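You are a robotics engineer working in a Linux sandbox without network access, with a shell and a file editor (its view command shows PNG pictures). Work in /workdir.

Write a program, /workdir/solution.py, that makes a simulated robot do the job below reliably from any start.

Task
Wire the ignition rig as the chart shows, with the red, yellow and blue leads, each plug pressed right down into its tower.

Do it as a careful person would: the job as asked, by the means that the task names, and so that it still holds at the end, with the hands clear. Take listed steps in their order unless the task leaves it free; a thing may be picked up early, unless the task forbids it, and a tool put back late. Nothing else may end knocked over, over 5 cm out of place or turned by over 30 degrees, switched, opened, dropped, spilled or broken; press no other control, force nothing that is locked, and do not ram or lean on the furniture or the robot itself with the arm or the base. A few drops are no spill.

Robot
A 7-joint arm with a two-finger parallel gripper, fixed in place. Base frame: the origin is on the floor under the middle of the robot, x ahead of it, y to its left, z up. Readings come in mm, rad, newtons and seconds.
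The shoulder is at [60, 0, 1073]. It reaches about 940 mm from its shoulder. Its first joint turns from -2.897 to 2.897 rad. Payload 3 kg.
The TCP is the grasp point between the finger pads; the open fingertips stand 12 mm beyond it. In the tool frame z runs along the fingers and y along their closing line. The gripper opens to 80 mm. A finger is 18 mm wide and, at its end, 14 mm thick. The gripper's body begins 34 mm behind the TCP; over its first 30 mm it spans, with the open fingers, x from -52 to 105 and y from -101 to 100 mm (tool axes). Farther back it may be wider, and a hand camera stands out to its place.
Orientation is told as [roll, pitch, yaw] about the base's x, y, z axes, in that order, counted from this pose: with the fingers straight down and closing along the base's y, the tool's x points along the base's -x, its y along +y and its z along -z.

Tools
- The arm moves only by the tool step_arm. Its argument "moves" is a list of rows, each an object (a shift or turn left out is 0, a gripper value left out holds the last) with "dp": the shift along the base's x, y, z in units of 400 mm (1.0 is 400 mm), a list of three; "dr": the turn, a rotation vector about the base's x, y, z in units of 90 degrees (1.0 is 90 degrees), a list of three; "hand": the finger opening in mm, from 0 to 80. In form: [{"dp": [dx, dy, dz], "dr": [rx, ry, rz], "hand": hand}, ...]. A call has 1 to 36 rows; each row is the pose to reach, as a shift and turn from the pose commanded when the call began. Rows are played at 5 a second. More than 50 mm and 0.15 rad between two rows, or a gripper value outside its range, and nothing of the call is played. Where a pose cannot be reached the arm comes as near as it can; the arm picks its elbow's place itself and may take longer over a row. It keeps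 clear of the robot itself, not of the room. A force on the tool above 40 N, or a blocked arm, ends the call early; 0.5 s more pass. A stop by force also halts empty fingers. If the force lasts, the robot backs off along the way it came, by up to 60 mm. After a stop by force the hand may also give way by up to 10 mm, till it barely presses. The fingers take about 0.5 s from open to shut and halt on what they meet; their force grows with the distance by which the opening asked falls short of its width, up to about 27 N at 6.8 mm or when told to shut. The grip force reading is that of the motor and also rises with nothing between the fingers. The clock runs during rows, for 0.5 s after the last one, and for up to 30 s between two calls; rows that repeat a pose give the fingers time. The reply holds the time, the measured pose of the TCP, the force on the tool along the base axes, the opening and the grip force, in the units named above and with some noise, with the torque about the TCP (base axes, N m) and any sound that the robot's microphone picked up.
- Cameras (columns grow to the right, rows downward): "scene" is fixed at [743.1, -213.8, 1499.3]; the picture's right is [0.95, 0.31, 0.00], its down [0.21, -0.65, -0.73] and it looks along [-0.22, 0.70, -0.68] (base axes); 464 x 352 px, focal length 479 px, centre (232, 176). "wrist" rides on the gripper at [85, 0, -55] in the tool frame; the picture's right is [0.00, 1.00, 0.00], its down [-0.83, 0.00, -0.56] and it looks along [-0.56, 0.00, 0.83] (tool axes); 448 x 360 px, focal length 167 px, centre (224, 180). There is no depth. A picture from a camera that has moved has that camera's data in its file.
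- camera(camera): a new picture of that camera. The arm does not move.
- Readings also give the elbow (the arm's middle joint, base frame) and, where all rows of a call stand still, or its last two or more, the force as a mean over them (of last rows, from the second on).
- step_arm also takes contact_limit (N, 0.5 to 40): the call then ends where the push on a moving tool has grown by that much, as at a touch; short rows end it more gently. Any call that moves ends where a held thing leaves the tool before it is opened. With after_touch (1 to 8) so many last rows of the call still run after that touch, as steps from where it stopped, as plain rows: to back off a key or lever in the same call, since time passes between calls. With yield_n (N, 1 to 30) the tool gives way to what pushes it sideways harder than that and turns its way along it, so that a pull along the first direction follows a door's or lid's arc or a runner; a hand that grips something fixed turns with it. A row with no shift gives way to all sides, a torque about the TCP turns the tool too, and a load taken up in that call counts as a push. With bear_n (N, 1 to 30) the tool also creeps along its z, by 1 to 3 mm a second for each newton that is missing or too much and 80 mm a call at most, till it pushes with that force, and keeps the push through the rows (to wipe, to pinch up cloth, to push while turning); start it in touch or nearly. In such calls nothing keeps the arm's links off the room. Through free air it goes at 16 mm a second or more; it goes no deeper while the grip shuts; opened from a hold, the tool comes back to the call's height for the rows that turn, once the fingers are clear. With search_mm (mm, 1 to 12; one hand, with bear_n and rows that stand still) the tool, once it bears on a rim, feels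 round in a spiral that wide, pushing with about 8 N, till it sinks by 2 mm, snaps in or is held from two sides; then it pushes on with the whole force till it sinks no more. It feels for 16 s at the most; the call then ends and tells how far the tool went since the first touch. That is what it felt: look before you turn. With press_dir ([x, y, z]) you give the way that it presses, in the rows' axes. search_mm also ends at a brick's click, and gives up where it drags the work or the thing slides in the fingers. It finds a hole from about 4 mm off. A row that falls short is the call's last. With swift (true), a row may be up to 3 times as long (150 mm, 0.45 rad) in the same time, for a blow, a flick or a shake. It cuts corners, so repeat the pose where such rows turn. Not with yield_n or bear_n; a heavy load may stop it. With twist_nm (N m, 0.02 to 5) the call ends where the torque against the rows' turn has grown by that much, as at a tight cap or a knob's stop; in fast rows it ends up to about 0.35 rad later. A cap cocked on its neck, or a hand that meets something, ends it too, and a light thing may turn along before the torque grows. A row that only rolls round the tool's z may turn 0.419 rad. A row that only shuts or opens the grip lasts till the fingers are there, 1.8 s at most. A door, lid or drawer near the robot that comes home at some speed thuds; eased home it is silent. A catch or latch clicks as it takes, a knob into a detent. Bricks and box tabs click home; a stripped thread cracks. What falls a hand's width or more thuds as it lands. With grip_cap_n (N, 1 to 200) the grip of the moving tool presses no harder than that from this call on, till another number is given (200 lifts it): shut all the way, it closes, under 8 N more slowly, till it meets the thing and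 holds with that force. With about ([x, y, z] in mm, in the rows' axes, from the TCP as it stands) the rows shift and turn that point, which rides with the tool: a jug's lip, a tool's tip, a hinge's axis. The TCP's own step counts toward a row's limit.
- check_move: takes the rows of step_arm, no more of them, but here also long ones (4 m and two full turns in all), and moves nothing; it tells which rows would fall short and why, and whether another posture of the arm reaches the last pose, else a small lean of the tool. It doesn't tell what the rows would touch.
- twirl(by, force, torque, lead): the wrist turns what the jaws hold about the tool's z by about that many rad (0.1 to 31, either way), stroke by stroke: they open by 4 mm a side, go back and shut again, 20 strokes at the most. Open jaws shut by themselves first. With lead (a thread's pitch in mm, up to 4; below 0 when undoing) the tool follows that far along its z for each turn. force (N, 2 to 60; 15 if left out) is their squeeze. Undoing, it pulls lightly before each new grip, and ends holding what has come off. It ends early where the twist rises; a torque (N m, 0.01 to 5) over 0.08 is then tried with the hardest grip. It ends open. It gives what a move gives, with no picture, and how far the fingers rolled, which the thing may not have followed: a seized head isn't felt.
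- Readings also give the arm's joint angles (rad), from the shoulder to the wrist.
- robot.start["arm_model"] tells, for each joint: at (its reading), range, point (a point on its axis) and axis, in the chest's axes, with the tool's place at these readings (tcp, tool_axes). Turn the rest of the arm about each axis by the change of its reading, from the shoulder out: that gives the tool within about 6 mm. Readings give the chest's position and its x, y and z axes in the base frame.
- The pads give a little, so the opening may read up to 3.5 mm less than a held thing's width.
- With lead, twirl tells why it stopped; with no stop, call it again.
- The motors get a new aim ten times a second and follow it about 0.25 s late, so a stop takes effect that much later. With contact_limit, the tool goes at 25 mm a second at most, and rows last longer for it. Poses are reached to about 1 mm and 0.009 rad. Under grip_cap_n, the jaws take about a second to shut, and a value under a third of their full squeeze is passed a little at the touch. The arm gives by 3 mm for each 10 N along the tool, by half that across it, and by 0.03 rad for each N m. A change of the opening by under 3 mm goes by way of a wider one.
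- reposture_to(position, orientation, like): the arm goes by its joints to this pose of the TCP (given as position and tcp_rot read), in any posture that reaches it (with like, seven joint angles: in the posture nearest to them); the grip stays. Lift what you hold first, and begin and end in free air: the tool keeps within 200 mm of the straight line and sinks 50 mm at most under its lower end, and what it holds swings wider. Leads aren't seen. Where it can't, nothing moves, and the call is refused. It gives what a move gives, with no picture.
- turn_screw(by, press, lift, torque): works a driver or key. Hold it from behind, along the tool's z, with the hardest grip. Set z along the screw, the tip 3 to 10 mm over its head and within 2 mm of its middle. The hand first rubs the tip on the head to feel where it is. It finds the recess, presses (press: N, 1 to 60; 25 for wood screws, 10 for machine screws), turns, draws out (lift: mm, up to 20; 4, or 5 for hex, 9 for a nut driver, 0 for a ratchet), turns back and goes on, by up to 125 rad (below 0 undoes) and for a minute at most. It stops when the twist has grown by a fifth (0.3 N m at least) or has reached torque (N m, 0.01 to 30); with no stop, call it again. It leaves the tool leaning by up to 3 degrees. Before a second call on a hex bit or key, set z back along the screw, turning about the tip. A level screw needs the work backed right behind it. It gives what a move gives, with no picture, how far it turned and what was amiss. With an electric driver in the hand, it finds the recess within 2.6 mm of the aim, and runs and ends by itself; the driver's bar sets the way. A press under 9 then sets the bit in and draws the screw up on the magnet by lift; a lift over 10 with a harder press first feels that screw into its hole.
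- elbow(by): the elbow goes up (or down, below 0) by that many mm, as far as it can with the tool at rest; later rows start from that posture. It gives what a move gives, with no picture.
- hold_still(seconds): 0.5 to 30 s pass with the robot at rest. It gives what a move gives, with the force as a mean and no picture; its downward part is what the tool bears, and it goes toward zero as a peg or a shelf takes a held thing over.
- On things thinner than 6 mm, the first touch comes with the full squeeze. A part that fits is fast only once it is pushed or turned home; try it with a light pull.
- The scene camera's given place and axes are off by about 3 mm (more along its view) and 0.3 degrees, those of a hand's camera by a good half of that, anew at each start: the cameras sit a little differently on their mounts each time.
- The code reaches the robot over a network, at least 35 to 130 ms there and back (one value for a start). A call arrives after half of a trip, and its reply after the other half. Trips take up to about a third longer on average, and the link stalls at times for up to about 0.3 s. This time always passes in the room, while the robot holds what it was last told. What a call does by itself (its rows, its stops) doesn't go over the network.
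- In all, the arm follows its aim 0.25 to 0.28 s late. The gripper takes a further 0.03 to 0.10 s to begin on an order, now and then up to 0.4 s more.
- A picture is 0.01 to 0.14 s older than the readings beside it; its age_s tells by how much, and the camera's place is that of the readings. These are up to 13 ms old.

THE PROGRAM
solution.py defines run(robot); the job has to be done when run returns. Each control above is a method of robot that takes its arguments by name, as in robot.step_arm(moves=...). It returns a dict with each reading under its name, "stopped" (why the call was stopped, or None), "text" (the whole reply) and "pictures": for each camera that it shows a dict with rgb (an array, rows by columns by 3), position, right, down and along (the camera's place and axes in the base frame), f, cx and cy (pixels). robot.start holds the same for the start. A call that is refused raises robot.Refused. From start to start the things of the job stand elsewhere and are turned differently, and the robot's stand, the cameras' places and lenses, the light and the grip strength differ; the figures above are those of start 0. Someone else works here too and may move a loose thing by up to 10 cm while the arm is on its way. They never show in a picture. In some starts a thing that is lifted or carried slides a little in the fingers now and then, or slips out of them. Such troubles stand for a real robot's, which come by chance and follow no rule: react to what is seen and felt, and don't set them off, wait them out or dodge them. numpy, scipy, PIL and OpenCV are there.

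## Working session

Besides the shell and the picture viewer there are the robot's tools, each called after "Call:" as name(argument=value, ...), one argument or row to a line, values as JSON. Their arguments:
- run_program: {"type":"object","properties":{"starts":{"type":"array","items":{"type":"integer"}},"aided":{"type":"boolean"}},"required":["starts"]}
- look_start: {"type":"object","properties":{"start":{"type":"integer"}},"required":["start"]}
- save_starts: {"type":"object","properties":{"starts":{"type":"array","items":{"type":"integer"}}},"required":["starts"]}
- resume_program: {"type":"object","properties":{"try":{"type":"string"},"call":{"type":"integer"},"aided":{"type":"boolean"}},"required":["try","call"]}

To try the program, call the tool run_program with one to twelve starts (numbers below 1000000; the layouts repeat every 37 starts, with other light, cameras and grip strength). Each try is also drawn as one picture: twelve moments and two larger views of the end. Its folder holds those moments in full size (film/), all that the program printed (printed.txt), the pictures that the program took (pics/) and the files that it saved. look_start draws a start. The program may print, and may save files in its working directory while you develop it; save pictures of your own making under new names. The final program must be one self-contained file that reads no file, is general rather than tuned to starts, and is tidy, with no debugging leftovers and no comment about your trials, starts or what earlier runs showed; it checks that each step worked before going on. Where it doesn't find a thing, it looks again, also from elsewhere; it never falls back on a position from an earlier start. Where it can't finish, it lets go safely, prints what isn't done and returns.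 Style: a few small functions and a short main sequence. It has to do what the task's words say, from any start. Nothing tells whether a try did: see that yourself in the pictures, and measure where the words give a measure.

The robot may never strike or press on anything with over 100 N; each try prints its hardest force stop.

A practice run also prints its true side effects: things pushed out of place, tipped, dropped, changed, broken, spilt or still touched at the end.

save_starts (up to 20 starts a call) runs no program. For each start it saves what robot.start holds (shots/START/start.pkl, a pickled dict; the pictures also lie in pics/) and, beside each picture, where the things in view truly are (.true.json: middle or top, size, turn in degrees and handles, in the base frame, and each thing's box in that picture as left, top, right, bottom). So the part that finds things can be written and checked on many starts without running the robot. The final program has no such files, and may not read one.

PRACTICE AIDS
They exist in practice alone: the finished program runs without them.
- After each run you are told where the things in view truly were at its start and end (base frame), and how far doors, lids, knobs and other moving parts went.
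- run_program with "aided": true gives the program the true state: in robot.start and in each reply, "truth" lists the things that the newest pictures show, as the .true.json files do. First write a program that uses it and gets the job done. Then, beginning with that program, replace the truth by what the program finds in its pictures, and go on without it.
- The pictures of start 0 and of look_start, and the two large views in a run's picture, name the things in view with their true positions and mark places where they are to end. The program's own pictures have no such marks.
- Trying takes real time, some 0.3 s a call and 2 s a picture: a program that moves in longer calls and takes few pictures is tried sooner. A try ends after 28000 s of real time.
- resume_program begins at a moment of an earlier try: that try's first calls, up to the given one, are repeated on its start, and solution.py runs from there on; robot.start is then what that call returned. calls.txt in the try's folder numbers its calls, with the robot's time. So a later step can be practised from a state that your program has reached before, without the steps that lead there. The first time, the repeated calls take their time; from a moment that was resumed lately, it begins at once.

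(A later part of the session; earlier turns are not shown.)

```bash
cd /workdir/src; cat d_arm.py e_world.py
```

```text
# ---------------------------------------------------------------- the arm

class Trouble(Exception):
    """A step did not work out."""


def split(axes):
    """A tool's orientation as a lean (rotation vector) after a yaw about the vertical."""
    z = axes[..., :, 2]
    across = np.cross((0, 0, -1), z)
    size = np.linalg.norm(across, axis=-1, keepdims=True)
    lean = across / np.maximum(size, 1e-9) * np.arctan2(size, -z[..., 2:])
    return lean, bearing((Rotation.from_rotvec(-lean).as_matrix() @ axes @ DOWN)[..., :, 0])


def wrist_yaw(tool):
    """The tool's yaw, unwrapped so that it can be interpolated within the last joint's range."""
    return wrap(split(tool[..., :3, :3])[1], bearing(apply(tool, (0, 0, -207)) - SHOULDER) + 45)


def strain(tool):
    """Zero where the arm reaches a pose with ease, above one where it can't."""
    flange = apply(tool, (0, 0, -207)) - SHOULDER
    along = (flange * tool[..., :3, 2]).sum(-1)
    stretch = np.hypot(np.sqrt((flange ** 2).sum(-1) - along ** 2) - 88, along)
    twist = abs(wrist_yaw(tool) - bearing(flange) - 45)
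    return np.maximum.reduce([(stretch - 680) / 32, (300 - stretch) / 50, (twist - 130) / 25, 0 * twist])


def between(start, end, step):
    """Poses from start (left out) to end, at most step mm and step / 3 rad per 100 apart."""
    ends = np.array([[*t[:3, 3], *split(t[:3, :3])[0], wrist_yaw(t)] for t in (start, end)])
    change = ends[1] - ends[0]
    angle = np.linalg.norm(change[3:6]) + np.radians(abs(change[6]))
    count = int(max(np.linalg.norm(change[:3]) / step, angle / min(.13, step * .006))) + 1
    rows = np.linspace(*ends, count + 1)[1:]
    return list(pose(rows[:, :3], Rotation.from_rotvec(rows[:, 3:6]).as_matrix() @ turn('z', rows[:, 6]) @ DOWN))


def at_height(tool, height):
    """The tool's pose raised to at least this height."""
    return lift(max(0, height - tool[2, 3])) @ tool


class Arm:
    """Moves the tool through absolute poses and keeps the newest readings."""

    def __init__(self, robot):
        self.robot, self.reading = robot, robot.start
        self.aim = self.tool
        self.camera_shift = np.zeros(3)
        self.heard = []

    @property
    def tool(self):
        axes = Rotation.from_euler('xyz', self.reading['tcp_rot']).as_matrix() @ DOWN
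        return pose(self.reading['position'], axes)

    def rows(self, poses):
        """The poses as shifts and turns from the aim; the turns run on smoothly past half a circle."""
        rows, last = [], np.zeros(3)
        for tool in poses:
            short = Rotation.from_matrix(tool[:3, :3] @ self.aim[:3, :3].T).as_rotvec() / (np.pi / 2)
            long = short * (1 - 4 / max(np.linalg.norm(short), 1e-9))
            last = min(short, long, key=lambda way: np.linalg.norm(way - last))
            rows.append({'dp': ((tool[:3, 3] - self.aim[:3, 3]) / 400).tolist(), 'dr': last.tolist()})
        return rows

    def route(self, goals, step):
        poses = [self.aim]
        for goal in goals:
            poses += between(poses[-1], goal, step)
        return poses[1:]

    def play(self, poses, hand=None, **options):
        """One call of step_arm; true if it ran to its end."""
        rows = [row if hand is None else dict(row, hand=hand) for row in self.rows(poses)]
        self.reading = self.robot.step_arm(moves=rows, **options)
        self.heard += [line for line in self.reading['text'].splitlines() if line.startswith('heard')]
        astray = np.linalg.norm(self.tool[:3, 3] - poses[-1][:3, 3]) > 5
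        self.aim = self.tool if self.reading['stopped'] or astray else poses[-1]
        return not self.reading['stopped']

    def move(self, *goals, step=30, **options):
        poses = self.route(goals, step)
        return all(self.play(poses[i:i + 36], **options) for i in range(0, len(poses), 36))

    def reaches(self, *goals):
        """Whether the arm can go through these poses."""
        poses = self.route(goals, 40)
        poses = [poses[i] for i in np.unique(np.linspace(0, len(poses) - 1, 36).round().astype(int))]
        answer = self.robot.check_move(moves=self.rows(poses))
        note('check', answer['text'][-200:])  #DBG
        return 'would fall short: row' not in answer['text']

    def picture(self):
        picture = self.robot.camera(camera='wrist')['pictures']['wrist']
        return shifted(dict(picture, tool=self.tool, opening=self.reading['gripper_width']), self.camera_shift)


# ---------------------------------------------------------------- the workplace

CAMERA = np.array([85., 0, -55])
WORK_AREA = (-490, -300), (490, 220)


def finger_points(opening):
    finger = np.vstack([grid([-9, 0, 9], opening / 2 + np.array([0, 7, 14 + max(0, -4 - z) * .4]), [z])
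                        for z in (12, 4, -4, -13, -22)])
    return np.vstack([finger, finger * (1, -1, 1)])


# Points on the hand and the wrist (tool frame), with some room to spare.
HAND_POINTS = np.vstack([grid([-23, -8, 8, 23], np.linspace(-102, 102, 18), [-31]),
                         grid([-30, 30], np.linspace(-105, 105, 15), [-46, -62, -78, -95]),
                         grid([-40, -56], [-20, 0, 20], [-38, -62, -86]),
                         grid([55, 80, 95, 110], [-16, 16], [-84]), grid([78, 94, 110], [-16, 0, 16], [-46, -62]),
                         grid([-30, 45], [-92], [-105, -145]),
                         *[ring(60, 12, z) for z in (-125, -180, -240)]])

Seated = namedtuple('Seated', 'colour plug')


class World:
    """What is known of the rig, the chart and the leads."""

    def __init__(self, rig):
        self.rig, self.chart, self.gains = rig, None, None
        self.leads = {colour: np.zeros((0, 3)) for colour in COLOURS}
        self.seated = {}

    def local(self, points):
        return apply(np.linalg.inv(self.rig), points)

    def socket(self, tower, outlet=0):
        """The pose of a plug pressed into a tower, its outlet turned so in the rig's frame."""
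        return self.rig @ pose((TOWERS[tower], 0, 0), turn('z', outlet))

    def solids(self):
        plugs = [(*self.local(apply(plug, (x, 0, 0)))[:2], r, r, r, top) for _, plug in self.seated.values()
                 for x, r, top in ((0, 8, BOOT_LENGTH), (12, 5, OUTLET_HEIGHT + 5))]
        return np.vstack([SOLIDS, np.reshape(plugs, (-1, 6))]).astype(np.float32)

    def clearance(self, points):
        """Distance from points to the nearest rigid thing."""
        local = self.local(points).astype(np.float32)
        least = local[..., 2] - BENCH
        for solid in self.solids():
            side, above = outline_gap(local, solid), local[..., 2] - solid[5]
            least = np.minimum(least, np.hypot(np.maximum(side, 0), np.maximum(above, 0))
                               + np.minimum(np.maximum(side, above), 0))
        if self.chart is not None:
            beyond = abs(apply(np.linalg.inv(self.chart), points) - (0, 148, -100)) - (210, 150, 100)
            least = np.minimum(least, np.linalg.norm(np.maximum(beyond, 0), axis=-1) - 8)
        return least

    def room(self, tools, points):
        """The least clearance of these points of the tool, for each pose."""
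        return self.clearance(apply(tools, points)).min(-1)

    def free_for_hand(self, tools, spare):
        """Whether the open hand keeps that far from everything, leads included."""
        return ((self.room(tools, np.vstack([HAND_POINTS, finger_points(80)])) > spare)
                & ~np.any(crowding(tools, 80, self.lead_points(), spare - 8), 0))

    def lead_points(self, colours=COLOURS):
        return np.vstack([self.leads[colour] for colour in colours])

    def trace_leads(self, views, target, reach, witnesses=3):
        """Renews the leads' points within reach of the target; gives them with their depths, by colour."""
        middle = self.local(target)[:2]
        low, high = np.maximum(middle - reach, WORK_AREA[0]), np.minimum(middle + reach, WORK_AREA[1])
        points = grid(np.arange(low[0], high[0], 3.5), np.arange(low[1], high[1], 3.5), np.arange(BENCH + 3, 100, 3.5))
        carved = carve(views, apply(self.rig, points).astype(np.float32), witnesses)
        for colour, (points, depths) in carved.items():
            free = self.clearance(points) > 1
            carved[colour] = points[free], depths[free]
            elsewhere = abs(self.local(self.leads[colour])[:, :2] - middle).max(1) > reach
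            self.leads[colour] = np.vstack([self.leads[colour][elsewhere], points[free & (depths > .5)]])
        return carved


def crowding(tools, opening, points, spare=0):
    """How many of the points lie in the way of the fingers, and of the hand, coming in along the tool's z."""
    stride = len(points) // 1200 + 1
    x, y, z = np.moveaxis(apply(np.linalg.inv(tools).astype(np.float32), points[::stride].astype(np.float32)), -1, 0)
    y, z = abs(y) - spare, z - spare
    fingers = (abs(x) < 10 + spare) & (y < opening / 2 + 15) & (z < 13) & (z > -34)
    hand = ((abs(x) < 22 + spare) & (y < 101) & (z < -33)) | ((abs(x - 27) < 80 + spare) & (y < 18) & (z < -42))
    return stride * fingers.sum(-1), stride * hand.sum(-1)


def way_over(world, start, goal):
    """Corners of a way for the empty hand, over whatever stands between two poses."""
    low = min(start[2, 3], goal[2, 3])
    for height in np.arange(low, max(low, world.rig[2, 3] + 150) + 30, 30):
        corners = at_height(start, height), at_height(goal, height)
        if world.free_for_hand(np.array(between(*corners, 20)), 20).all():
            break
    return [*corners, goal]


def travel(arm, world, goal, hand=80):
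    up, over, _ = way_over(world, arm.aim, goal)
    if not (arm.move(up) and arm.move(over, over, goal, goal, goal, hand=hand)):
        raise Trouble('the hand met something on its way')


def viewpoints(world, target, count, nearest, lowest, slant=30):
    """Tool poses from which the hand camera sees the target from well spread directions."""
    yaw, lean, distance = grid(np.arange(-96, 193, 24), [0, 15, 30], nearest + np.arange(0, 180, 20)).T
    axes = turn('z', bearing(target - SHOULDER)) @ turn('y', -lean) @ turn('z', yaw) @ DOWN
    sight = axes @ turn('y', -slant)[:, 2]
    tools = pose(target - sight * distance[:, None] - axes @ CAMERA, axes)
    usable = (strain(tools) < .6) & (world.local(tools[:, :3, 3])[:, 2] > lowest) & world.free_for_hand(tools, 22)
    blocked = world.clearance(target - sight[:, None] * np.arange(25, 150, 8)[:, None]).min(1) < 8
    merit = np.where(usable, -.2 * distance - .3 * lean - 60 * blocked - .03 * abs(yaw - 30), -np.inf)
    chosen, apart = [], np.full(len(tools), 55.)
    while len(chosen) < count and np.isfinite(merit).any():
        best = (merit + apart).argmax()
        chosen.append(tools[best])
        apart = np.minimum(apart, np.degrees(np.arccos(np.minimum(sight @ sight[best], 1))))
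        merit[apart < 8] = -np.inf
    return chosen


def look_at(arm, world, target, *arguments):
    """Pictures of the target from its viewpoints, visited in one sweep of the wrist."""
    tools = sorted(viewpoints(world, target, *arguments), key=wrist_yaw)
    if tools and abs(wrist_yaw(tools[-1]) - wrist_yaw(arm.aim)) < abs(wrist_yaw(tools[0]) - wrist_yaw(arm.aim)):
        tools.reverse()
    pictures = []
    for tool in tools:
        travel(arm, world, tool)
        pictures.append(arm.picture())
    return pictures


def find_rig(arm):
    """Finds the rig, the chart and roughly the leads, and calibrates the hand camera on the sockets."""
    scene = arm.robot.camera(camera='scene')['pictures']['scene']
    guess, likeness = rig_roughly(scene)
    world = World(rig_frames(guess))
    pictures = []
    for x in sorted((-170, 170), key=lambda x: np.linalg.norm(apply(world.rig, (x, 0, 0)) - arm.aim[:3, 3])):
        pictures += look_at(arm, world, apply(world.rig, (x, -20, BOARD)), 1, 330, 170, 22)
    guess = rig_closer(pictures + [scene], guess)
    world.rig = rig_frames(guess)
    world.chart = chart_frames(world.rig, find_chart(pictures + [scene], world.rig))
    close = look_at(arm, world, world.rig[:3, 3], 4, 135, 55, 18)
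    guess, arm.camera_shift, contrast = rig_exactly(close, guess)
    note('rig', guess.round(1), arm.camera_shift.round(1), round(likeness, 2), round(contrast, 2))  #DBG
    world.rig = rig_frames(guess)
    world.gains = white_balance(pictures + close, world.rig)
    views = [View(shifted(p, arm.camera_shift), world.rig, world.gains) for p in pictures + close]
    world.trace_leads(views, world.rig[:3, 3], 500, 2)
    return world


def survey(arm, world, target, count, nearest, lowest):
    return [View(p, world.rig, world.gains) for p in look_at(arm, world, target, count, nearest, lowest)]
```

```bash
cd /workdir/src; cat f_plan.py g_act.py x_debug.py y_exp1.py; cat ../lib.py ../dbg.py
```

```text
# ---------------------------------------------------------------- planning how to take a plug to a tower

PICK_OPENING, RELEASE_OPENING = 28, 23
APPROACH = 45
Plan = namedtuple('Plan', 'cost plug grip pick tower socket')


def good_grips():
    """Tool poses (plug frame) that hold the boot well and keep off the outlet, and what speaks against each."""
    height, spin, lean, back = grid([5, 7, 9, 12, 17, 22, 26], np.arange(0, 360, 15), np.arange(-60, 106, 15), [0, 4, 7]).T
    grips = lift(height) @ pose(axes=turn('z', spin) @ turn('y', lean) @ DOWN) @ lift(-back)
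    x, _, z = apply(np.linalg.inv(grips), grid([0], [0], np.arange(BOOT_LENGTH))).T
    held = ((abs(x) < 9) & (abs(z - 1) < 10)).sum(0)
    outlet = np.vstack([ring(r, 12, s) for s, r in ((9, 6), (13, 6), (17, 6), (23, 4), (30, 4))])
    x, y, z = apply(np.linalg.inv(grips), outlet[:, ::-1] + (0, 0, OUTLET_HEIGHT)).T
    pinched = ((abs(x) < 10) & (abs(y) > 8) & (z < 13)).any(0)
    beside = ((abs(x) < 12) & (abs(y) > 6.5) & (z < 15)).any(0)
    cost = (.25 * (20 - held) + (lean / 45) ** 2 + 1.5 * beside + .2 * back + .06 * abs(height - 20)
            + .5 * (1 - np.cos(np.radians(spin))) + 2 * (z.min(0) < -24))
    usable = (held >= 13) & ~pinched
    return grips[usable], cost[usable]


GRIPS, GRIP_COSTS = good_grips()


def shortfall(room, wanted, least):
    """A cost that rises from 0 at the wanted room to 4 at the least that will do."""
    return np.where(room < least, np.inf, 4 * np.clip((wanted - room) / (wanted - least), 0, 1) ** 2)


def pose_costs(world, tools, opening, cables, weight):
    """What speaks against poses of the tool: too little room, or cables in the way."""
    fingers, hand = crowding(tools, opening, cables)
    return (shortfall(world.room(tools, finger_points(opening)), 4, 1) + weight * (fingers + .4 * hand)
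            + shortfall(world.room(tools, HAND_POINTS), 10, 2))


def reach_costs(tools):
    lean = np.degrees(np.arccos(np.clip(-tools[..., 2, 2], -1, 1)))
    return shortfall(-strain(tools), 0, -1) + (lean / 50) ** 2


def picks(world, plug):
    """Ways to pick up a plug: grips, the tool's poses and their costs, best first."""
    index, roll = grid(np.arange(len(GRIPS)), [0, -10, 10]).T
    grips = GRIPS[index.astype(int)]
    tools = plug @ grips @ pose(axes=turn('x', roll))
    cost = GRIP_COSTS[index.astype(int)] + .3 * abs(roll) + reach_costs(tools)
    cables = apply(np.linalg.inv(plug), world.lead_points())
    own = np.linalg.norm(cables - np.clip(cables, 0, (0, 0, BOOT_LENGTH)), axis=1) < 13
    own |= np.linalg.norm(cables - (14, 0, OUTLET_HEIGHT), axis=1) < 9
    cables = apply(plug, cables[~own & (np.linalg.norm(cables, axis=1) < 180)])
    upright = np.flatnonzero(np.isfinite(cost) & (tools[:, 2, 2] < -.45))
    cost = cost[upright] + pose_costs(world, tools[upright], PICK_OPENING, cables, .4)
    order = np.argsort(cost)[:np.isfinite(cost).sum()]
    return grips[upright[order]], tools[upright[order]], cost[order]


def outlet_costs(world, tower, outlets, towards):
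    """The cable should leave sideways on the side where it lies, and over no other tower."""
    here = np.array([TOWERS[tower], 0, 0])
    side = 90 if towards[1] > 0 else -90
    wanted = side + np.clip(wrap(bearing(towards - here) - side), -25, 25)
    cable = here + (turn('z', outlets) @ (1, 0, 0))[:, None] * np.arange(15, 80, 5)[:, None]
    others = np.array([(x, 0, 0) for name, x in TOWERS.items() if name != tower])
    gap = np.linalg.norm(cable[:, :, None] - others, axis=-1).min((1, 2))
    return (wrap(outlets - wanted) / 45) ** 2 + 2 * shortfall(gap, 28, 14)


def plans(world, colour, plug, tower):
    """Ways to take a plug to a tower, best first."""
    grips, tools, pick_costs = picks(world, plug)
    lead, start = world.local(world.leads[colour]), world.local(middle_of(plug))
    distance = np.linalg.norm(lead - start, axis=1)
    towards = lead[distance > distance.max() / 3].mean(0)
    outlets = np.arange(0, 360, 10.)
    sockets = world.socket(tower, outlets)
    places = sockets @ grips[:, None]
    leaving = outlets - (wrap(0) + wrist_yaw(places.reshape(-1, 4, 4)).reshape(places.shape[:2]) - wrist_yaw(tools)[:, None])
    near = bearing(lead[distance < 90].mean(0) - start)
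    swing = wrap(bearing(towards - start) - near) + wrap(bearing(towards - (TOWERS[tower], 0, 0)) - bearing(towards - start))
    winding = wrap(near - leaving) + swing - (outlets - leaving)
    cost = (pick_costs[:, None] + outlet_costs(world, tower, outlets, towards) + (np.maximum(abs(winding) - 90, 0) / 70) ** 2
            + reach_costs(places.reshape(-1, 4, 4)).reshape(winding.shape)).ravel()
    order = np.argsort(cost)[:np.isfinite(cost).sum()]
    cables = world.lead_points([c for c in COLOURS if c != colour])
    cables = cables[world.local(cables)[:, 2] > -30]
    for first in range(0, min(len(order), 12000), 1500):
        part = order[first:first + 1500]
        tried = places.reshape(-1, 4, 4)[part]
        total = cost[part] + pose_costs(world, lift(6) @ tried, RELEASE_OPENING, cables, .04)
        total += shortfall(world.room(tried, HAND_POINTS), 6, 0) + 2 * (world.room(tried, finger_points(16)) < .5)
        for k in np.argsort(total)[:np.isfinite(total).sum()]:
            i, j = divmod(part[k], len(outlets))
            yield Plan(total[k], plug, grips[i], tools[i], tower, sockets[j])


# ---------------------------------------------------------------- handling a plug

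PLUG_POINTS = np.vstack([ring(8, 6, z) for z in (0, BOOT_LENGTH)] + [(0, 0, -PIN_LENGTH)])


def carry_way(world, plan):
    """Corners of the way from the pick to above the tower, coming in from the cable's side."""
    place = plan.socket @ plan.grip
    side = np.sign(plan.socket[:3, 0] @ world.rig[:3, 1])
    start = world.local(plan.pick[:3, 3])
    lane = pose(world.rig[:3, 1] * side * np.clip(abs(start[1]), 40, 70)) @ place
    points = np.vstack([HAND_POINTS, finger_points(16), apply(np.linalg.inv(plan.grip), PLUG_POINTS)])
    for height in place[2, 3] + np.arange(35, 140, 10):
        corners = [at_height(tool, height) for tool in (plan.pick, lane, place)]
        poses = np.array(between(*corners[:2], 10) + between(*corners[1:], 10))
        if world.room(poses, HAND_POINTS).min() > 12 and world.room(poses, points).min() > 8:
            break
    return corners


def reachable(arm, world, plan):
    before = plan.pick @ lift(-APPROACH)
    return arm.reaches(*way_over(world, arm.aim, before), plan.pick, *carry_way(world, plan), plan.socket @ plan.grip)


def pick_up(arm, world, colour, plan):
    """Grips the plug; gives its pose in the tool's frame."""
    travel(arm, world, plan.pick @ lift(-APPROACH), PICK_OPENING)
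    pixels = Silhouettes([View(arm.picture(), world.rig, world.gains)], colour, middle_of(plan.plug))
    note('pre', colour, plan.plug, round(pixels.agreement(plan.plug), 2))  #DBG
    if pixels.agreement(plan.plug) < .75:
        raise Trouble('the plug is not where it was seen')
    arm.move(plan.pick @ lift(-25), step=10)
    if not arm.move(plan.pick, step=5, contact_limit=8):
        note('touch', (np.linalg.inv(plan.pick) @ arm.tool)[:3, 3].round(1))  #DBG
        if np.linalg.norm(arm.tool[:3, 3] - plan.pick[:3, 3]) > 4:
            arm.move(plan.pick @ lift(-APPROACH), step=10)
            raise Trouble('the fingers met something beside the plug')
    arm.play([arm.aim] * 2, hand=0)
    note('shut', arm.reading['gripper_width'], (np.linalg.inv(plan.pick) @ arm.tool)[:3, 3].round(1))  #DBG
    if not 13 < arm.reading['gripper_width'] < 18:
        arm.play([arm.aim], hand=PICK_OPENING)
        arm.move(plan.pick @ lift(-APPROACH), step=10)
        raise Trouble('the fingers did not shut on the boot')
    return pose((np.linalg.inv(arm.tool) @ plan.pick)[:3, 3] * (1, 0, 1)) @ np.linalg.inv(plan.grip)


def press_in(arm, world, colour, plan, hold):
    above = lift(PIN_LENGTH + 8) @ plan.socket
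    arm.move(above @ np.linalg.inv(hold), step=8, contact_limit=8)
    picture = arm.picture()  #DBG
    note('hold', colour, arm.tool @ hold, arm.reading['gripper_width'])  #DBG
    keep('hand', dict(picture=picture, hold=hold, colour=colour))  #DBG
    miss = apply(above, (0, 0, -PIN_LENGTH)) - apply(arm.tool @ hold, (0, 0, -PIN_LENGTH))
    start = pose(miss) @ arm.aim
    arm.heard.clear()

    def state(what):  #DBG
        note(what, (np.linalg.inv(plan.socket) @ arm.tool @ hold)[:3, 3].round(1), np.round(arm.reading['wrist_force']))  #DBG

    arm.move(start, lift(-PIN_LENGTH - 10) @ start, step=3, contact_limit=5)
    state('touch')  #DBG
    arm.play([arm.aim] * 6, bear_n=22, search_mm=6, press_dir=[0, 0, -1])
    state('search')  #DBG
    snapped = any('snap' in sound for sound in arm.heard)
    arm.aim = arm.tool
    arm.play([arm.aim] * 2, hand=RELEASE_OPENING)
    arm.move(arm.aim @ lift(-APPROACH), step=8)
    return snapped


def places_to_look(world, colour):
    for _ in range(2):
        if len(world.leads[colour]):
            points = world.local(world.leads[colour])
            yield (*np.percentile(points[:, :2], (10, 90), axis=0).mean(0), BOARD + 20)
    yield from ((x, y, BOARD + 20) for x, y in ((-250, 0), (0, -130), (250, 0), (0, 80)))


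def locate(arm, world, colour):
    """The loose plugs of a lead and the views that show them."""
    wanted = 2 - sum(seated.colour == colour for seated in world.seated.values())
    for place in places_to_look(world, colour):
        target = apply(world.rig, place)
        views = survey(arm, world, target, 4, 260, 100)
        points, depths = world.trace_leads(views, target, 250)[colour]
        loose = world.clearance(points) > 6
        plugs = find_plugs(views, colour, points[loose], depths[loose], wanted)
        if plugs:
            return plugs, views
    raise Trouble(f'no loose {colour} plug was found')


def plug_in(arm, world, colour, tower):
    plugs, views = locate(arm, world, colour)
    best = [next(plans(world, colour, plug, tower), None) for plug in plugs]
    note('options', [None if plan is None else round(float(plan.cost), 1) for plan in best])  #DBG
    plug = min(zip(plugs, best), key=lambda pair: np.inf if pair[1] is None else pair[1].cost)[0]
    close = survey(arm, world, middle_of(plug), 3, 150, -60)
    pixels = Silhouettes(views + close, colour, middle_of(plug))
    plug = fit_plug(pixels, [plug])
    note('close', colour, plug, pixels.overlaps(plug).round(2))  #DBG
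    keep('plan', dict(world=world.__dict__, plug=plug, colour=colour, tower=tower))  #DBG
    for count, plan in enumerate(plans(world, colour, plug, tower)):
        if count > 10:
            raise Trouble('out of reach')
        if reachable(arm, world, plan):
            break
    else:
        raise Trouble('no way to grip the plug')
    note('plan', describe(world, plan))  #DBG
    hold = pick_up(arm, world, colour, plan)
    way = carry_way(world, plan)
    if not arm.move(*way, step=15, contact_limit=10):
        note('carry', arm.reading['stopped'], arm.reading['wrist_force'])  #DBG
        arm.play([arm.aim], hand=PICK_OPENING)
        raise Trouble('the lead caught on something')
    if press_in(arm, world, colour, plan, hold):
        world.seated[tower] = Seated(colour, plan.socket)
    points = world.leads[colour]
    world.leads[colour] = np.vstack([points, np.linspace(plan.socket[:3, 3], points.mean(0), len(points) // 2)])


WIRING = {'red': ('distributor centre', 'coil'), 'yellow': ('distributor 1', 'tester 1'), 'blue': ('distributor 2', 'tester 2')}


def run(robot):
    robot = watched(robot)  #DBG
    arm = Arm(robot)
    world = find_rig(arm)
    for colour, towers in WIRING.items():
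        for tower in towers:
            for _ in range(2):
                try:
                    if tower not in world.seated:
                        plug_in(arm, world, colour, tower)
                except Trouble as trouble:
                    note('TROUBLE', trouble)  #DBG
    travel(arm, world, at_height(arm.aim, world.rig[2, 3] + 200))
    finish(world)  #DBG


import pickle, time, copy
_D = dict(truth=[], n=0, log=[], kept=[], clock=0, t0=time.time())
np.set_printoptions(suppress=True, linewidth=200)


def _cmp(colour, plug):
    T = [t for t in _D['truth'] if t['name'] == colour + ' plug']
    c = apply(plug, (4.5, 0, 10))
    tilt = round(np.degrees(np.arccos(np.clip(plug[2, 2], -1, 1))))
    if not T:
        return f"at {c.round()} tilt {tilt}"
    t = min(T, key=lambda t: np.linalg.norm(c - t['centre']))
    return f"err {(c - t['centre']).round(1)} yaw{wrap(bearing(plug[:3, 0]) - t['yaw']):+.0f} tilt {tilt}/{t['tilt']}"


def note(*a):
    a = list(a)
    if len(a) > 2 and isinstance(a[2], np.ndarray) and a[2].shape == (4, 4):
        a[2] = _cmp(a[1], a[2])
    with open('log.txt', 'a') as f:
        print(_D['n'], *a, file=f)


def keep(kind, data):
    if 'world' in data:
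        data['world'] = dict(data['world'], seated={k: tuple(v) for k, v in data['world']['seated'].items()})
    with open('kept.pkl', 'ab') as f:
        pickle.dump((kind, _D['n'], data, _D['truth']), f)


def describe(world, plan):
    g = plan.grip
    lean = lambda t: round(np.degrees(np.arccos(np.clip(-t[2, 2], -1, 1))))
    return (f"{plan.tower} cost {plan.cost:.1f} from {world.local(middle_of(plan.plug)).round()} tcp {g[:3, 3].round()} spin {bearing(g[:3, 1]) - 90:.0f} "
            f"lean {lean(g)} picklean {lean(plan.pick)} outlet {wrap(bearing(plan.socket[:3, 0]) - bearing(world.rig[:3, 0])):.0f} "
            f"turn {wrist_yaw(plan.socket @ g) - wrist_yaw(plan.pick):.0f}")


def finish(world):
    print('seated', len(world.seated), 'clock', _D['clock'], 'calls', _D['n'], 'real', round(time.time() - _D['t0']))


def watched(robot):
    class Watched:
        start = robot.start

        def __getattr__(self, name):
            def call(**k):
                _D['n'] += 1
                r = getattr(robot, name)(**k)
                if name == 'camera':
                    _D['truth'] = r.get('truth', [])
                _D['clock'] = r.get('clock', _D['clock'])
                if name == 'step_arm' and (r['stopped'] or 'heard' in r['text'] or 'short' in r['text']):
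                    note('   !', str(r['stopped']).split('; the commanded')[0].replace('the force on the tool changed by as much as was asked', 'limit')[8:], [l for l in r['text'].splitlines() if 'heard' in l or 'short' in l], np.round(r['wrist_force']))
                return r
            return call
    return Watched()


def run(robot):
    robot = watched(robot)
    arm = Arm(robot)
    world = find_rig(arm)
    colour='blue'
    plugs, views = locate(arm, world, colour)
    best = [next(plans(world, colour, plug, 'tester 2'), None) for plug in plugs]
    plan = min([b for b in best if b], key=lambda p: p.cost)
    hold = pick_up(arm, world, colour, plan)
    def shot(what):
        r = robot.camera(camera='scene')
        P = [t for t in r['truth'] if t['name'] == colour + ' plug']
        P.sort(key=lambda t: np.linalg.norm(t['centre'] - arm.tool[:3, 3]))
        note(what, [(world.local(t['centre']).round().tolist(), round(wrap(t['yaw'] - bearing(world.rig[:3, 0]))), t['tilt']) for t in P], np.round(arm.reading['wrist_force'], 1), arm.reading['moment'])
    shot('held')
    base = arm.aim
    for h in (40, 100, 170, 260, 360):
        arm.move(lift(h) @ base, step=15); shot(h)
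    robot.hold_still(seconds=8); shot('waited')
    for h in (260, 170, 100, 40, 3):
        arm.move(lift(h) @ base, step=15); shot(h)
    arm.play([arm.aim] * 3, hand=40); shot('open')
import glob
_src=''.join(open(f).read() for f in sorted(glob.glob('/workdir/src/[a-h]_*.py')))
exec(compile(_src,'all','exec'))
note=lambda *a:None
keep=lambda *a:None
_s=open('/workdir/src/x_debug.py').read(); exec(_s[_s.index('def describe'):_s.index('def finish')])
from lib import *
import pickle
from show import grid as G
np.set_printoptions(precision=2,suppress=True,linewidth=200)
def cmp(plug,truth,col):
    c=apply(plug,(4.5,0,10)); T=[t for t in truth if t['name']==col+' plug']
    t=min(T,key=lambda t:np.linalg.norm(c-t['centre']))
    return (c-t['centre']).round(1), round(wrap(bearing(plug[:3,0])-t['yaw'])), round(np.degrees(np.arccos(plug[2,2]))-t['tilt']), t['tilt']
def crop(pic,plugs,mid,half=45,size=200,mask=None):
    u,v,d=project(pic,np.asarray(mid,float)); h=half*pic['f']/d; s=size/(2*h)
    M=np.array([[s,0,-(u-h)*s],[0,s,-(v-h)*s]])
    im=pic['rgb'] if mask is None else np.dstack([(np.clip(mask,0,1)*255).astype(np.uint8)]*3)
    im=cv2.warpAffine(im,M,(size,size),flags=cv2.INTER_CUBIC)
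    for plug,colr in zip(plugs,[(0,255,0),(255,0,255),(0,255,255)]):
        for a,b in (((0,0,-14),(0,0,34)),((0,0,26),(22,0,26))):
            q=np.stack(project(pic,apply(plug,[a,b]))[:2],1)@M[:,:2].T+M[:,2]
            cv2.line(im,tuple(q[0].round().astype(int)),tuple(q[1].round().astype(int)),colr,1,cv2.LINE_AA)
        q=np.stack(project(pic,apply(plug,ring(8,16)))[:2],1)@M[:,:2].T+M[:,2]
        cv2.polylines(im,[q.round().astype(np.int32)],True,colr,1,cv2.LINE_AA)
    return im
import glob
def kept(folder,kind):
    out=[]
    with open(folder+'/kept.pkl','rb') as f:
        while True:
            try: k=pickle.load(f)
            except Exception: break
            if k[0]==kind: out.append(k[1:])
    return out
def world_of(d):
    W=World(d['rig']); W.__dict__.update(d); W.seated={k:Seated(*v) for k,v in W.seated.items()}; return W
```

View /workdir/runs/011_start11/film.png

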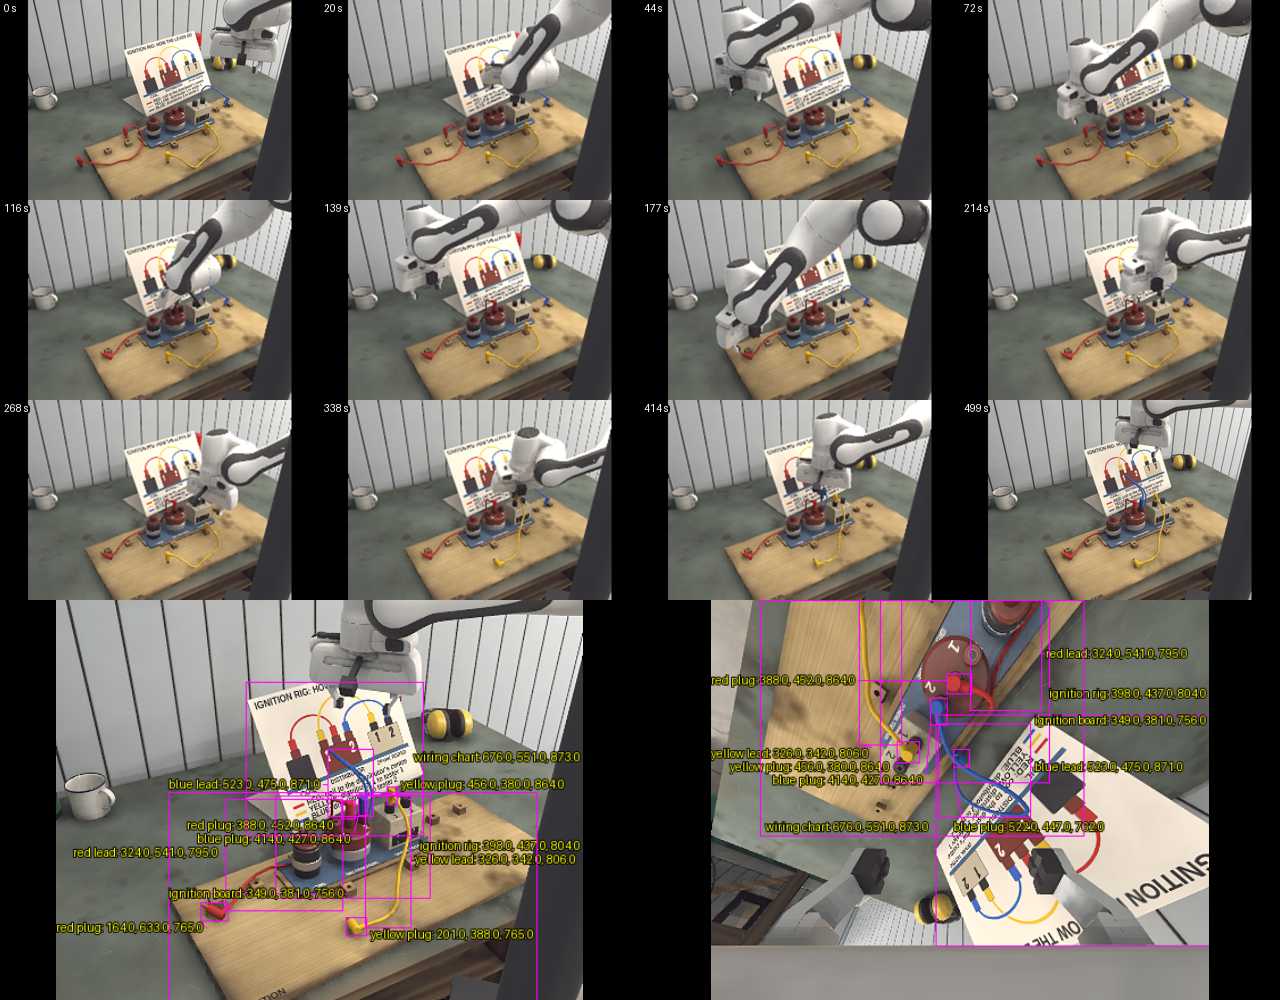

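```bash
cd /workdir; cat runs/011_start11/log.txt | cut -c1-220; cat runs/012_start16/log.txt | tail -14 | cut -c1-220; cat t_rig3.py; cat show.py
```

```text
19 rig [398.6 436.3 854.3 318.7] [-0.4  0.6 -1.6] 0.85 0.73
31 cand red err [-0.1 -0.8 -0.6] yaw-1 tilt 11/13 [0.97 0.92 0.98 0.98] 7.1
31 cand red err [ 0.7 -0.7 -0.2] yaw+1 tilt 8/8 [0.98 0.98 0.97 0.96] 6.8
31 options [1.5, 0.4]
40 close red err [ 0.6 -0.8 -0.3] yaw+1 tilt 8/8 [0.98 0.98 0.97 0.96 0.97 0.96 0.96]
41 check every row is in reach
41 plan distributor centre cost 0.4 from [-203.   55.  -69.] tcp [ 0.  0. 22.] spin 0 lean 15 picklean 14 outlet 110 turn 86
45 pre red err [ 0.6 -0.8 -0.3] yaw+1 tilt 8/8 0.95
48 shut 15.3 [ 0.3 -0.7 -0.2]
51 hold red err [0.2 1.  0.3] yaw-0 tilt 0/1 15.3
52    ! in row 9: limit [] [ 0.  3. -1.]
52 touch [ 1.1 -0.   5.2] [ 0.  3. -1.]
53    ! in row 6: it sank and bears again, or is held from two sides ['heard: snap'] [-0. -0.  2.]
53 search [ 1.5  0.5 -0.3] [-0. -0.  2.]
67 cand red err [ 0.5 -0.9 -0.4] yaw-2 tilt 99/96 [0.99 0.97 1.   0.97] 8.2
67 options [None]
76 close red err [ 0.4 -1.2  0.1] yaw-2 tilt 99/96 [0.99 0.96 1.   0.96 0.95 0.96 0.97]
76 TROUBLE no way to grip the plug
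88 cand red err [ 0.1 -1.  -0.2] yaw-1 tilt 98/96 [0.98 0.97 0.97 0.91] 7.3
88 options [None]
97 close red err [ 0.3 -1.3  0.2] yaw-2 tilt 100/96 [0.99 0.97 0.98 0.91 0.95 0.96 0.97]
97 TROUBLE no way to grip the plug
109 cand yellow err [ 0.5 -1.  -0.1] yaw+2 tilt 2/3 [0.98 0.98 0.97 0.96] 7.4
109 cand yellow err [ 0.3 -0.8 -0.8] yaw-1 tilt 2/0 [0.95 0.96 1.02 0.95] 6.9
109 options [2.6, 1.6]
118 close yellow err [ 0.1 -0.8 -0.6] yaw-2 tilt 1/0 [0.95 0.95 1.03 0.94 0.96 0.99 0.96]
119 check would fall short: row 36 (row 36: joint 1 at its end (1 is at the shoulder); short by 11.0 mm and 0.0 rad; another posture of the arm reaches the last pose)
120 check would fall short: row 36 (row 36: joint 1 at its end (1 is at the shoulder); short by 30.0 mm and 0.0 rad; another posture of the arm reaches the last pose)
121 check would fall short: row 32 (row 32: joint 1 at its end (1 is at the shoulder); short by 29.0 mm and 0.0 rad; another posture of the arm reaches the last pose)
122 check would fall short: row 36 (row 36: joint 1 at its end (1 is at the shoulder); short by 11.0 mm and 0.0 rad; another posture of the arm reaches the last pose)
123 check would fall short: row 32, 33 (row 32: joint 1, 7 at its end (1 is at the shoulder); short by 24.0 mm and 0.0 rad; another posture of the arm reaches the last pose)
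124 check would fall short: row 31, 32 (row 31: joint 1 at its end (1 is at the shoulder); short by 3.0 mm and 0.0 rad; another posture of the arm reaches the last pose)
125 check would fall short: row 36 (row 36: joint 1 at its end (1 is at the shoulder); short by 30.0 mm and 0.0 rad; another posture of the arm reaches the last pose)
126 check would fall short: row 32 (row 32: joint 1 at its end (1 is at the shoulder); short by 28.0 mm and 0.0 rad; another posture of the arm reaches the last pose)
127 check would fall short: row 36 (row 36: joint 1 at its end (1 is at the shoulder); short by 11.0 mm and 0.0 rad; another posture of the arm reaches the last pose)
128 check would fall short: row 35, 36 (row 35: joint 1 at its end (1 is at the shoulder); short by 22.0 mm and 0.0 rad; another posture of the arm reaches the last pose)
129 check would fall short: row 36 (row 36: joint 1 at its end (1 is at the shoulder); short by 13.0 mm and 0.0 rad; another posture of the arm reaches the last pose)
129 TROUBLE out of reach
141 cand yellow err [ 0.3 -0.9 -0.8] yaw-1 tilt 2/0 [0.95 0.96 1.03 0.94] 7.4
141 cand yellow err [ 0.4 -1.   0. ] yaw+2 tilt 2/3 [0.97 0.98 0.97 0.95] 7.0
141 options [1.6, 2.6]
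150 close yellow err [ 0.1 -1.  -0.7] yaw-2 tilt 1/0 [0.94 0.95 1.03 0.94 0.95 1.   0.96]
151 check would fall short: row 36 (row 36: joint 1 at its end (1 is at the shoulder); short by 11.0 mm and 0.0 rad; another posture of the arm reaches the last pose)
152 check would fall short: row 36 (row 36: joint 1 at its end (1 is at the shoulder); short by 30.0 mm and 0.0 rad; another posture of the arm reaches the last pose)
153 check would fall short: row 32 (row 32: joint 1 at its end (1 is at the shoulder); short by 31.0 mm and 0.0 rad; another posture of the arm reaches the last pose)
154 check would fall short: row 36 (row 36: joint 1 at its end (1 is at the shoulder); short by 11.0 mm and 0.0 rad; another posture of the arm reaches the last pose)
155 check would fall short: row 31, 32 (row 31: joint 1 at its end (1 is at the shoulder); short by 3.0 mm and 0.0 rad; another posture of the arm reaches the last pose)
156 check would fall short: row 35, 36 (row 35: joint 1 at its end (1 is at the shoulder); short by 20.0 mm and 0.0 rad; another posture of the arm reaches the last pose)
157 check would fall short: row 36 (row 36: joint 1 at its end (1 is at the shoulder); short by 13.0 mm and 0.0 rad; another posture of the arm reaches the last pose)
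158 check would fall short: row 32, 33 (row 32: joint 1, 7 at its end (1 is at the shoulder); short by 24.0 mm and 0.0 rad; another posture of the arm reaches the last pose)
159 check would fall short: row 36 (row 36: joint 1 at its end (1 is at the shoulder); short by 41.0 mm and 0.0 rad; another posture of the arm reaches the last pose)
160 check would fall short: row 36 (row 36: joint 1 at its end (1 is at the shoulder); short by 30.0 mm and 0.0 rad; another posture of the arm reaches the last pose)
161 check would fall short: row 32, 33 (row 32: joint 1, 7 at its end (1 is at the shoulder); short by 33.0 mm and 0.0 rad; another posture of the arm reaches the last pose)
161 TROUBLE out of reach
173 cand yellow err [ 0.3 -0.8 -0.7] yaw-2 tilt 2/0 [0.95 0.96 1.02 0.94] 7.0
173 cand yellow err [ 0.4 -0.8 -0.3] yaw+1 tilt 2/3 [0.98 1.   0.96 0.95] 6.8
173 options [0.7, 1.1]
182 close yellow err [ 0.2 -0.9 -0.7] yaw-2 tilt 1/0 [0.95 0.96 1.03 0.94 0.95 0.99 0.96]
183 check every row is in reach
183 plan tester 1 cost 0.7 from [ 75. -89. -66.] tcp [ 0.  0. 22.] spin 0 lean 15 picklean 16 outlet -110 turn -18
187 pre yellow err [ 0.2 -0.9 -0.7] yaw-2 tilt 1/0 0.96
190 shut 15.1 [-0.1 -0.4  0.6]
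193 hold yellow err [-0.3 -0.3 -0.6] yaw-1 tilt 0/1 15.1
194    ! in row 7: limit [] [ 1. -0.  1.]
194 touch [ 0.6 -0.9 11.8] [ 1. -0.  1.]
195    ! in row 6: it sank and bears again, or is held from two sides ['heard: snap'] [-0.  2.  1.]
195 search [-0.  -0.5 -0.8] [-0.  2.  1.]
209 cand blue err [-0.9 -0.5 -1.4] yaw-2 tilt 15/17 [0.96 0.97 0.99 1.01] 6.6
209 cand blue err [-0.1 -1.2 -1.1] yaw-1 tilt 28/30 [0.99 0.93 0.97 0.93] 6.2
209 options [None, 6.7]
218 close blue err [ 0.2 -1.2 -0.9] yaw-0 tilt 28/30 [0.99 0.92 0.97 0.92 0.96 0.97 0.98]
219 check every row is in reach
219 plan distributor 2 cost 6.4 from [281.  17. -73.] tcp [ 0.  0. 30.] spin 0 lean 0 picklean 19 outlet 40 turn -22
222 pre blue err [ 0.2 -1.2 -0.9] yaw-0 tilt 28/30 0.97
225 shut 16.7 [-0.7  1.9 -1.1]
228 hold blue err [-0.3 -0.2 -1.5] yaw-1 tilt 0/2 14.9
229    ! in row 10: limit [] [ 1.  1. -2.]
229 touch [ 0.5 -0.6  4.2] [ 1.  1. -2.]
230    ! in row 6: it sank and bears again, or is held from two sides ['heard: snap'] [-0. -2.  0.]
230 search [-2.6  1.  -1.9] [-0. -2.  0.]
244 cand blue err [-0.1 -0.9 -0.2] yaw+1 tilt 59/65 [0.99 1.   1.02 1.03] 7.3
244 options [None]
253 close blue err [ 0.  -1.   0.1] yaw+2 tilt 60/65 [0.99 1.01 1.02 1.03 1.   1.   1.  ]
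253 TROUBLE no way to grip the plug
255    !  ['out of reach, approached as far as the arm can: row 3 (row 3: joint 1 at its end (1 is at the shoulder); short by 4.0 mm and 0.035 rad)'] [-0. -0.  0.]
264    !  ['out of reach, approached as far as the arm can: row 4 (row 4: joint 1 at its end (1 is at the shoulder); short by 5.0 mm and 0.07 rad)'] [ 0. -0.  1.]
265 cand blue err [ 1.  -1.2 -0.4] yaw-3 tilt 59/65 [0.99 0.99 1.   1.05] 7.9
265 options [None]
274 close blue err [ 0.4 -1.2 -0.2] yaw-2 tilt 61/65 [0.99 1.   1.01 1.06 0.99 0.98 0.98]
274 TROUBLE no way to grip the plug
38 held [([256.0, 37.0, -77.0], 15, 10), ([187.0, 34.0, -77.0], -135, 2)] [ 0.1  0.3 -0.2] [0.01, 0.0, -0.01]
40 40 [([256.0, 37.0, -36.0], 15, 10), ([198.0, 31.0, -77.0], -136, 1)] [0.6 0.4 0.1] [0.01, 0.03, 0.05]
42 100 [([257.0, 36.0, 23.0], 15, 10), ([181.0, 34.0, -84.0], -117, 47)] [-0.3 -0.5 -0.2] [-0.03, 0.01, 0.04]
44 170 [([258.0, 37.0, 92.0], 15, 10), ([180.0, 27.0, -91.0], -78, 69)] [-0.2 -0.4 -0.1] [0.02, 0.0, 0.01]
46 260 [([258.0, 37.0, 183.0], 15, 10), ([200.0, 21.0, -92.0], -39, 92)] [ 0.6 -0.2 -1.5] [0.02, -0.01, -0.03]
47    !  ['out of reach, approached as far as the arm can: row 4 (row 4: the arm is stretched; short by 9.0 mm and 0.0 rad)'] [ 0.  1. -0.]
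48 360 [([255.0, 35.0, 234.0], 15, 10), ([259.0, 5.0, -67.0], -25, 102)] [ 0.5  0.9 -0.5] [0.05, -0.01, 0.0]
50 waited [([255.0, 35.0, 234.0], 15, 10), ([266.0, -1.0, -64.0], -24, 101)] [ 0.5  0.9 -0.5] [0.05, -0.01, 0.0]
52 260 [([256.0, 37.0, 182.0], 15, 10), ([260.0, -9.0, -91.0], -33, 93)] [ 0.2 -0.3 -0.2] [0.06, 0.0, -0.01]
54 170 [([255.0, 37.0, 91.0], 15, 10), ([261.0, -10.0, -93.0], -82, 82)] [ 0.   0.5 -0.2] [0.01, -0.04, 0.04]
56 100 [([256.0, 38.0, 20.0], 15, 10), ([260.0, -7.0, -91.0], -104, 71)] [-0.6 -0.9 -0.1] [0.07, 0.0, 0.01]
58 40 [([255.0, 36.0, -40.0], 15, 10), ([260.0, -0.0, -90.0], -126, 68)] [ 0.1 -0.4  0.1] [0.01, -0.02, -0.03]
60 3 [([256.0, 38.0, -77.0], 15, 10), ([261.0, 2.0, -91.0], -138, 71)] [ 0.1 -0.4 -1.1] [0.0, 0.01, 0.03]
62 open [([264.0, 41.0, -81.0], 27, 32), ([258.0, -1.0, -92.0], -140, 74)] [ 1.1  1.4 -1.1] [0.0, 0.02, -0.01]
from lib import *
import pickle,json,glob,time
np.set_printoptions(precision=1,suppress=True,linewidth=200)
def load(f):
    j=json.load(open(f[:-3]+'json'))
    p={k:(np.array(v) if isinstance(v,list) else v) for k,v in j.items()}
    p['rgb']=cv2.imread(f)[:,:,::-1].copy()
    if 'wrist' in f:
        C=np.array([[0,1,0],[-.83,0,-.56],[-.56,0,.83]]); C/=np.linalg.norm(C,axis=1)[:,None]
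        A=np.array([p['right'],p['down'],p['along']]).T@C
        p['tool']=pose(p['position']-A@CAMERA,A); p['opening']=80
    return p
OUT={}
if __name__=='__main__':
  for s in (0,4,10,22,30,35):
    fs=sorted(glob.glob(f'runs/009_start{s}/pics/*wrist.png'))[1:7]
    P=[load(f) for f in fs]; sc=load(f'runs/009_start{s}/pics/001_scene.png')
    d=pickle.load(open(f'runs/009_start{s}/log.pkl','rb')); r=[t for t in d['truth'] if 'rig' in t['name']][0]; tr=np.r_[r['centre'][:2],854.5,r['yaw']]
    g,l=rig_roughly(sc); e=lambda g:np.r_[g[:3]-tr[:3],wrap(g[3]-tr[3])]
    t=time.time();g2=rig_closer(P[:2]+[sc],g); t1=time.time(); g3,sh,c=rig_exactly(P[2:],g2)
    print(s,e(g),e(g2),e(g3),sh,round(c,2),round(t1-t,1),round(time.time()-t1,1))
    OUT[s]=(g3,sh)
  pickle.dump(OUT,open('rigs9.pkl','wb'))
import sys,cv2,numpy as np
def grid(ims,cols,out,scale=1,labels=None):
    ims=[cv2.resize(i,None,fx=scale,fy=scale,interpolation=cv2.INTER_CUBIC) if scale!=1 else i.copy() for i in ims]
    h=max(i.shape[0] for i in ims); w=max(i.shape[1] for i in ims)
    rows=-(-len(ims)//cols); G=np.zeros((rows*h,cols*w,3),np.uint8)
    for k,i in enumerate(ims):
        if i.ndim==2: i=np.dstack([i]*3)
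        i=np.ascontiguousarray(i)
        if labels: cv2.putText(i,str(labels[k]),(3,16),0,0.55,(255,255,0),2)
        G[k//cols*h:k//cols*h+i.shape[0],k%cols*w:k%cols*w+i.shape[1]]=i
    cv2.imwrite(out,G[:,:,::-1])
if __name__=='__main__':
    cols,scale=int(sys.argv[1]),float(sys.argv[2])
    grid([cv2.imread(f)[:,:,::-1] for f in sys.argv[3:]],cols,'/workdir/v/a.png',scale,[f.split('/')[-1][:9] for f in sys.argv[3:]])
```

```bash
cd /workdir; ls runs/011_start11 runs/011_start24/pics | head -40; sed -n 1,12p runs/011_start11/calls.txt | cut -c1-400; cat runs/011_start11/pics/002_wrist.json 2>/dev/null | head -30; grep -n "coil" -A12 runs/011_start16/log.txt | cut -c1-200 | head -60
```

```text
runs/011_start11:
calls.txt
film
film.png
kept.pkl
log.txt
pics
printed.txt
solution.py

runs/011_start24/pics:
000_scene.json
000_scene.png
000_wrist.json
000_wrist.png
001_scene.json
001_scene.png
004_wrist.json
004_wrist.png
008_wrist.json
008_wrist.png
012_wrist.json
012_wrist.png
015_wrist.json
015_wrist.png
019_wrist.json
019_wrist.png
023_wrist.json
023_wrist.png
027_wrist.json
027_wrist.png
031_wrist.json
031_wrist.png
034_wrist.json
034_wrist.png
038_wrist.json
038_wrist.png
042_wrist.json
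042_wrist.png
046_wrist.json
1 0.1 s camera
2 1.3 s step_arm
3 4.3 s step_arm
4 4.3 s camera
5 5.2 s step_arm
6 8.7 s step_arm
7 8.8 s camera
8 10.1 s step_arm
9 14.6 s step_arm
10 14.7 s camera
11 15.5 s step_arm
12 19.1 s step_arm
22:79 plan coil cost 28.0 from [-127.  -74.  -85.] tcp [-2.  7.  9.] spin -255 lean 90 picklean 29 outlet 60 turn -118
23-82 pre red err [-0.4  0.5 -0.9] yaw-2 tilt 62/66 0.96
24-84    ! in row 5: limit [] [-1. -1.  3.]
25-84 touch [-0.8  0.2 -9.6]
26-85 TROUBLE the fingers met something beside the plug
27-97 cand red err [-0.7 -0.1 -1. ] yaw-2 tilt 65/66 [0.94 0.95 1.   0.97] 7.8
28-97 options [25.2]
29-106 close red err [-0.7 -0.1 -0.5] yaw-2 tilt 63/66 [0.9  0.93 1.   0.98 0.98 0.97 0.93]
30-107 check would fall short: row 32, 33, 34 (row 32: the arm is stretched; short by 4.0 mm and 0.07 rad; another posture of the arm reaches the last pose)
31-108 check every row is in reach
32:108 plan coil cost 22.4 from [-132.  -72.  -85.] tcp [-2.  7.  9.] spin -255 lean 75 picklean 13 outlet 50 turn -120
33-111 pre red err [-0.7 -0.1 -0.5] yaw-2 tilt 63/66 0.96
34-114 shut 15.1 [ 0.3 -0.3 -0.4]
35-118 hold red err [ 0.  -0.5 -3.7] yaw-23 tilt 0/4 15.0
36-119    ! in row 9: limit [] [ 0.  1. -1.]
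37-119 touch [-0.5 -0.7  8.2] [ 0.  1. -1.]
38-120    ! in row 6: it sank and bears again, or is held from two sides [] [1. 2. 1.]
39-120 search [-0.2 -1.   1.7] [1. 2. 1.]
40-134 cand yellow err [-0.4 -0.9  0. ] yaw-2 tilt 13/14 [0.96 1.05 0.99 0.95] 7.1
41-134 cand yellow err [-1.2 -0.5 -0.7] yaw+2 tilt 14/14 [0.98 0.98 1.   1.02] 7.0
42-134 options [2.2, 2.7]
43-143 close yellow err [-0.4 -0.7 -0.2] yaw-2 tilt 13/14 [0.96 1.05 0.99 0.95 0.95 1.   0.96]
44-144 check every row is in reach
```

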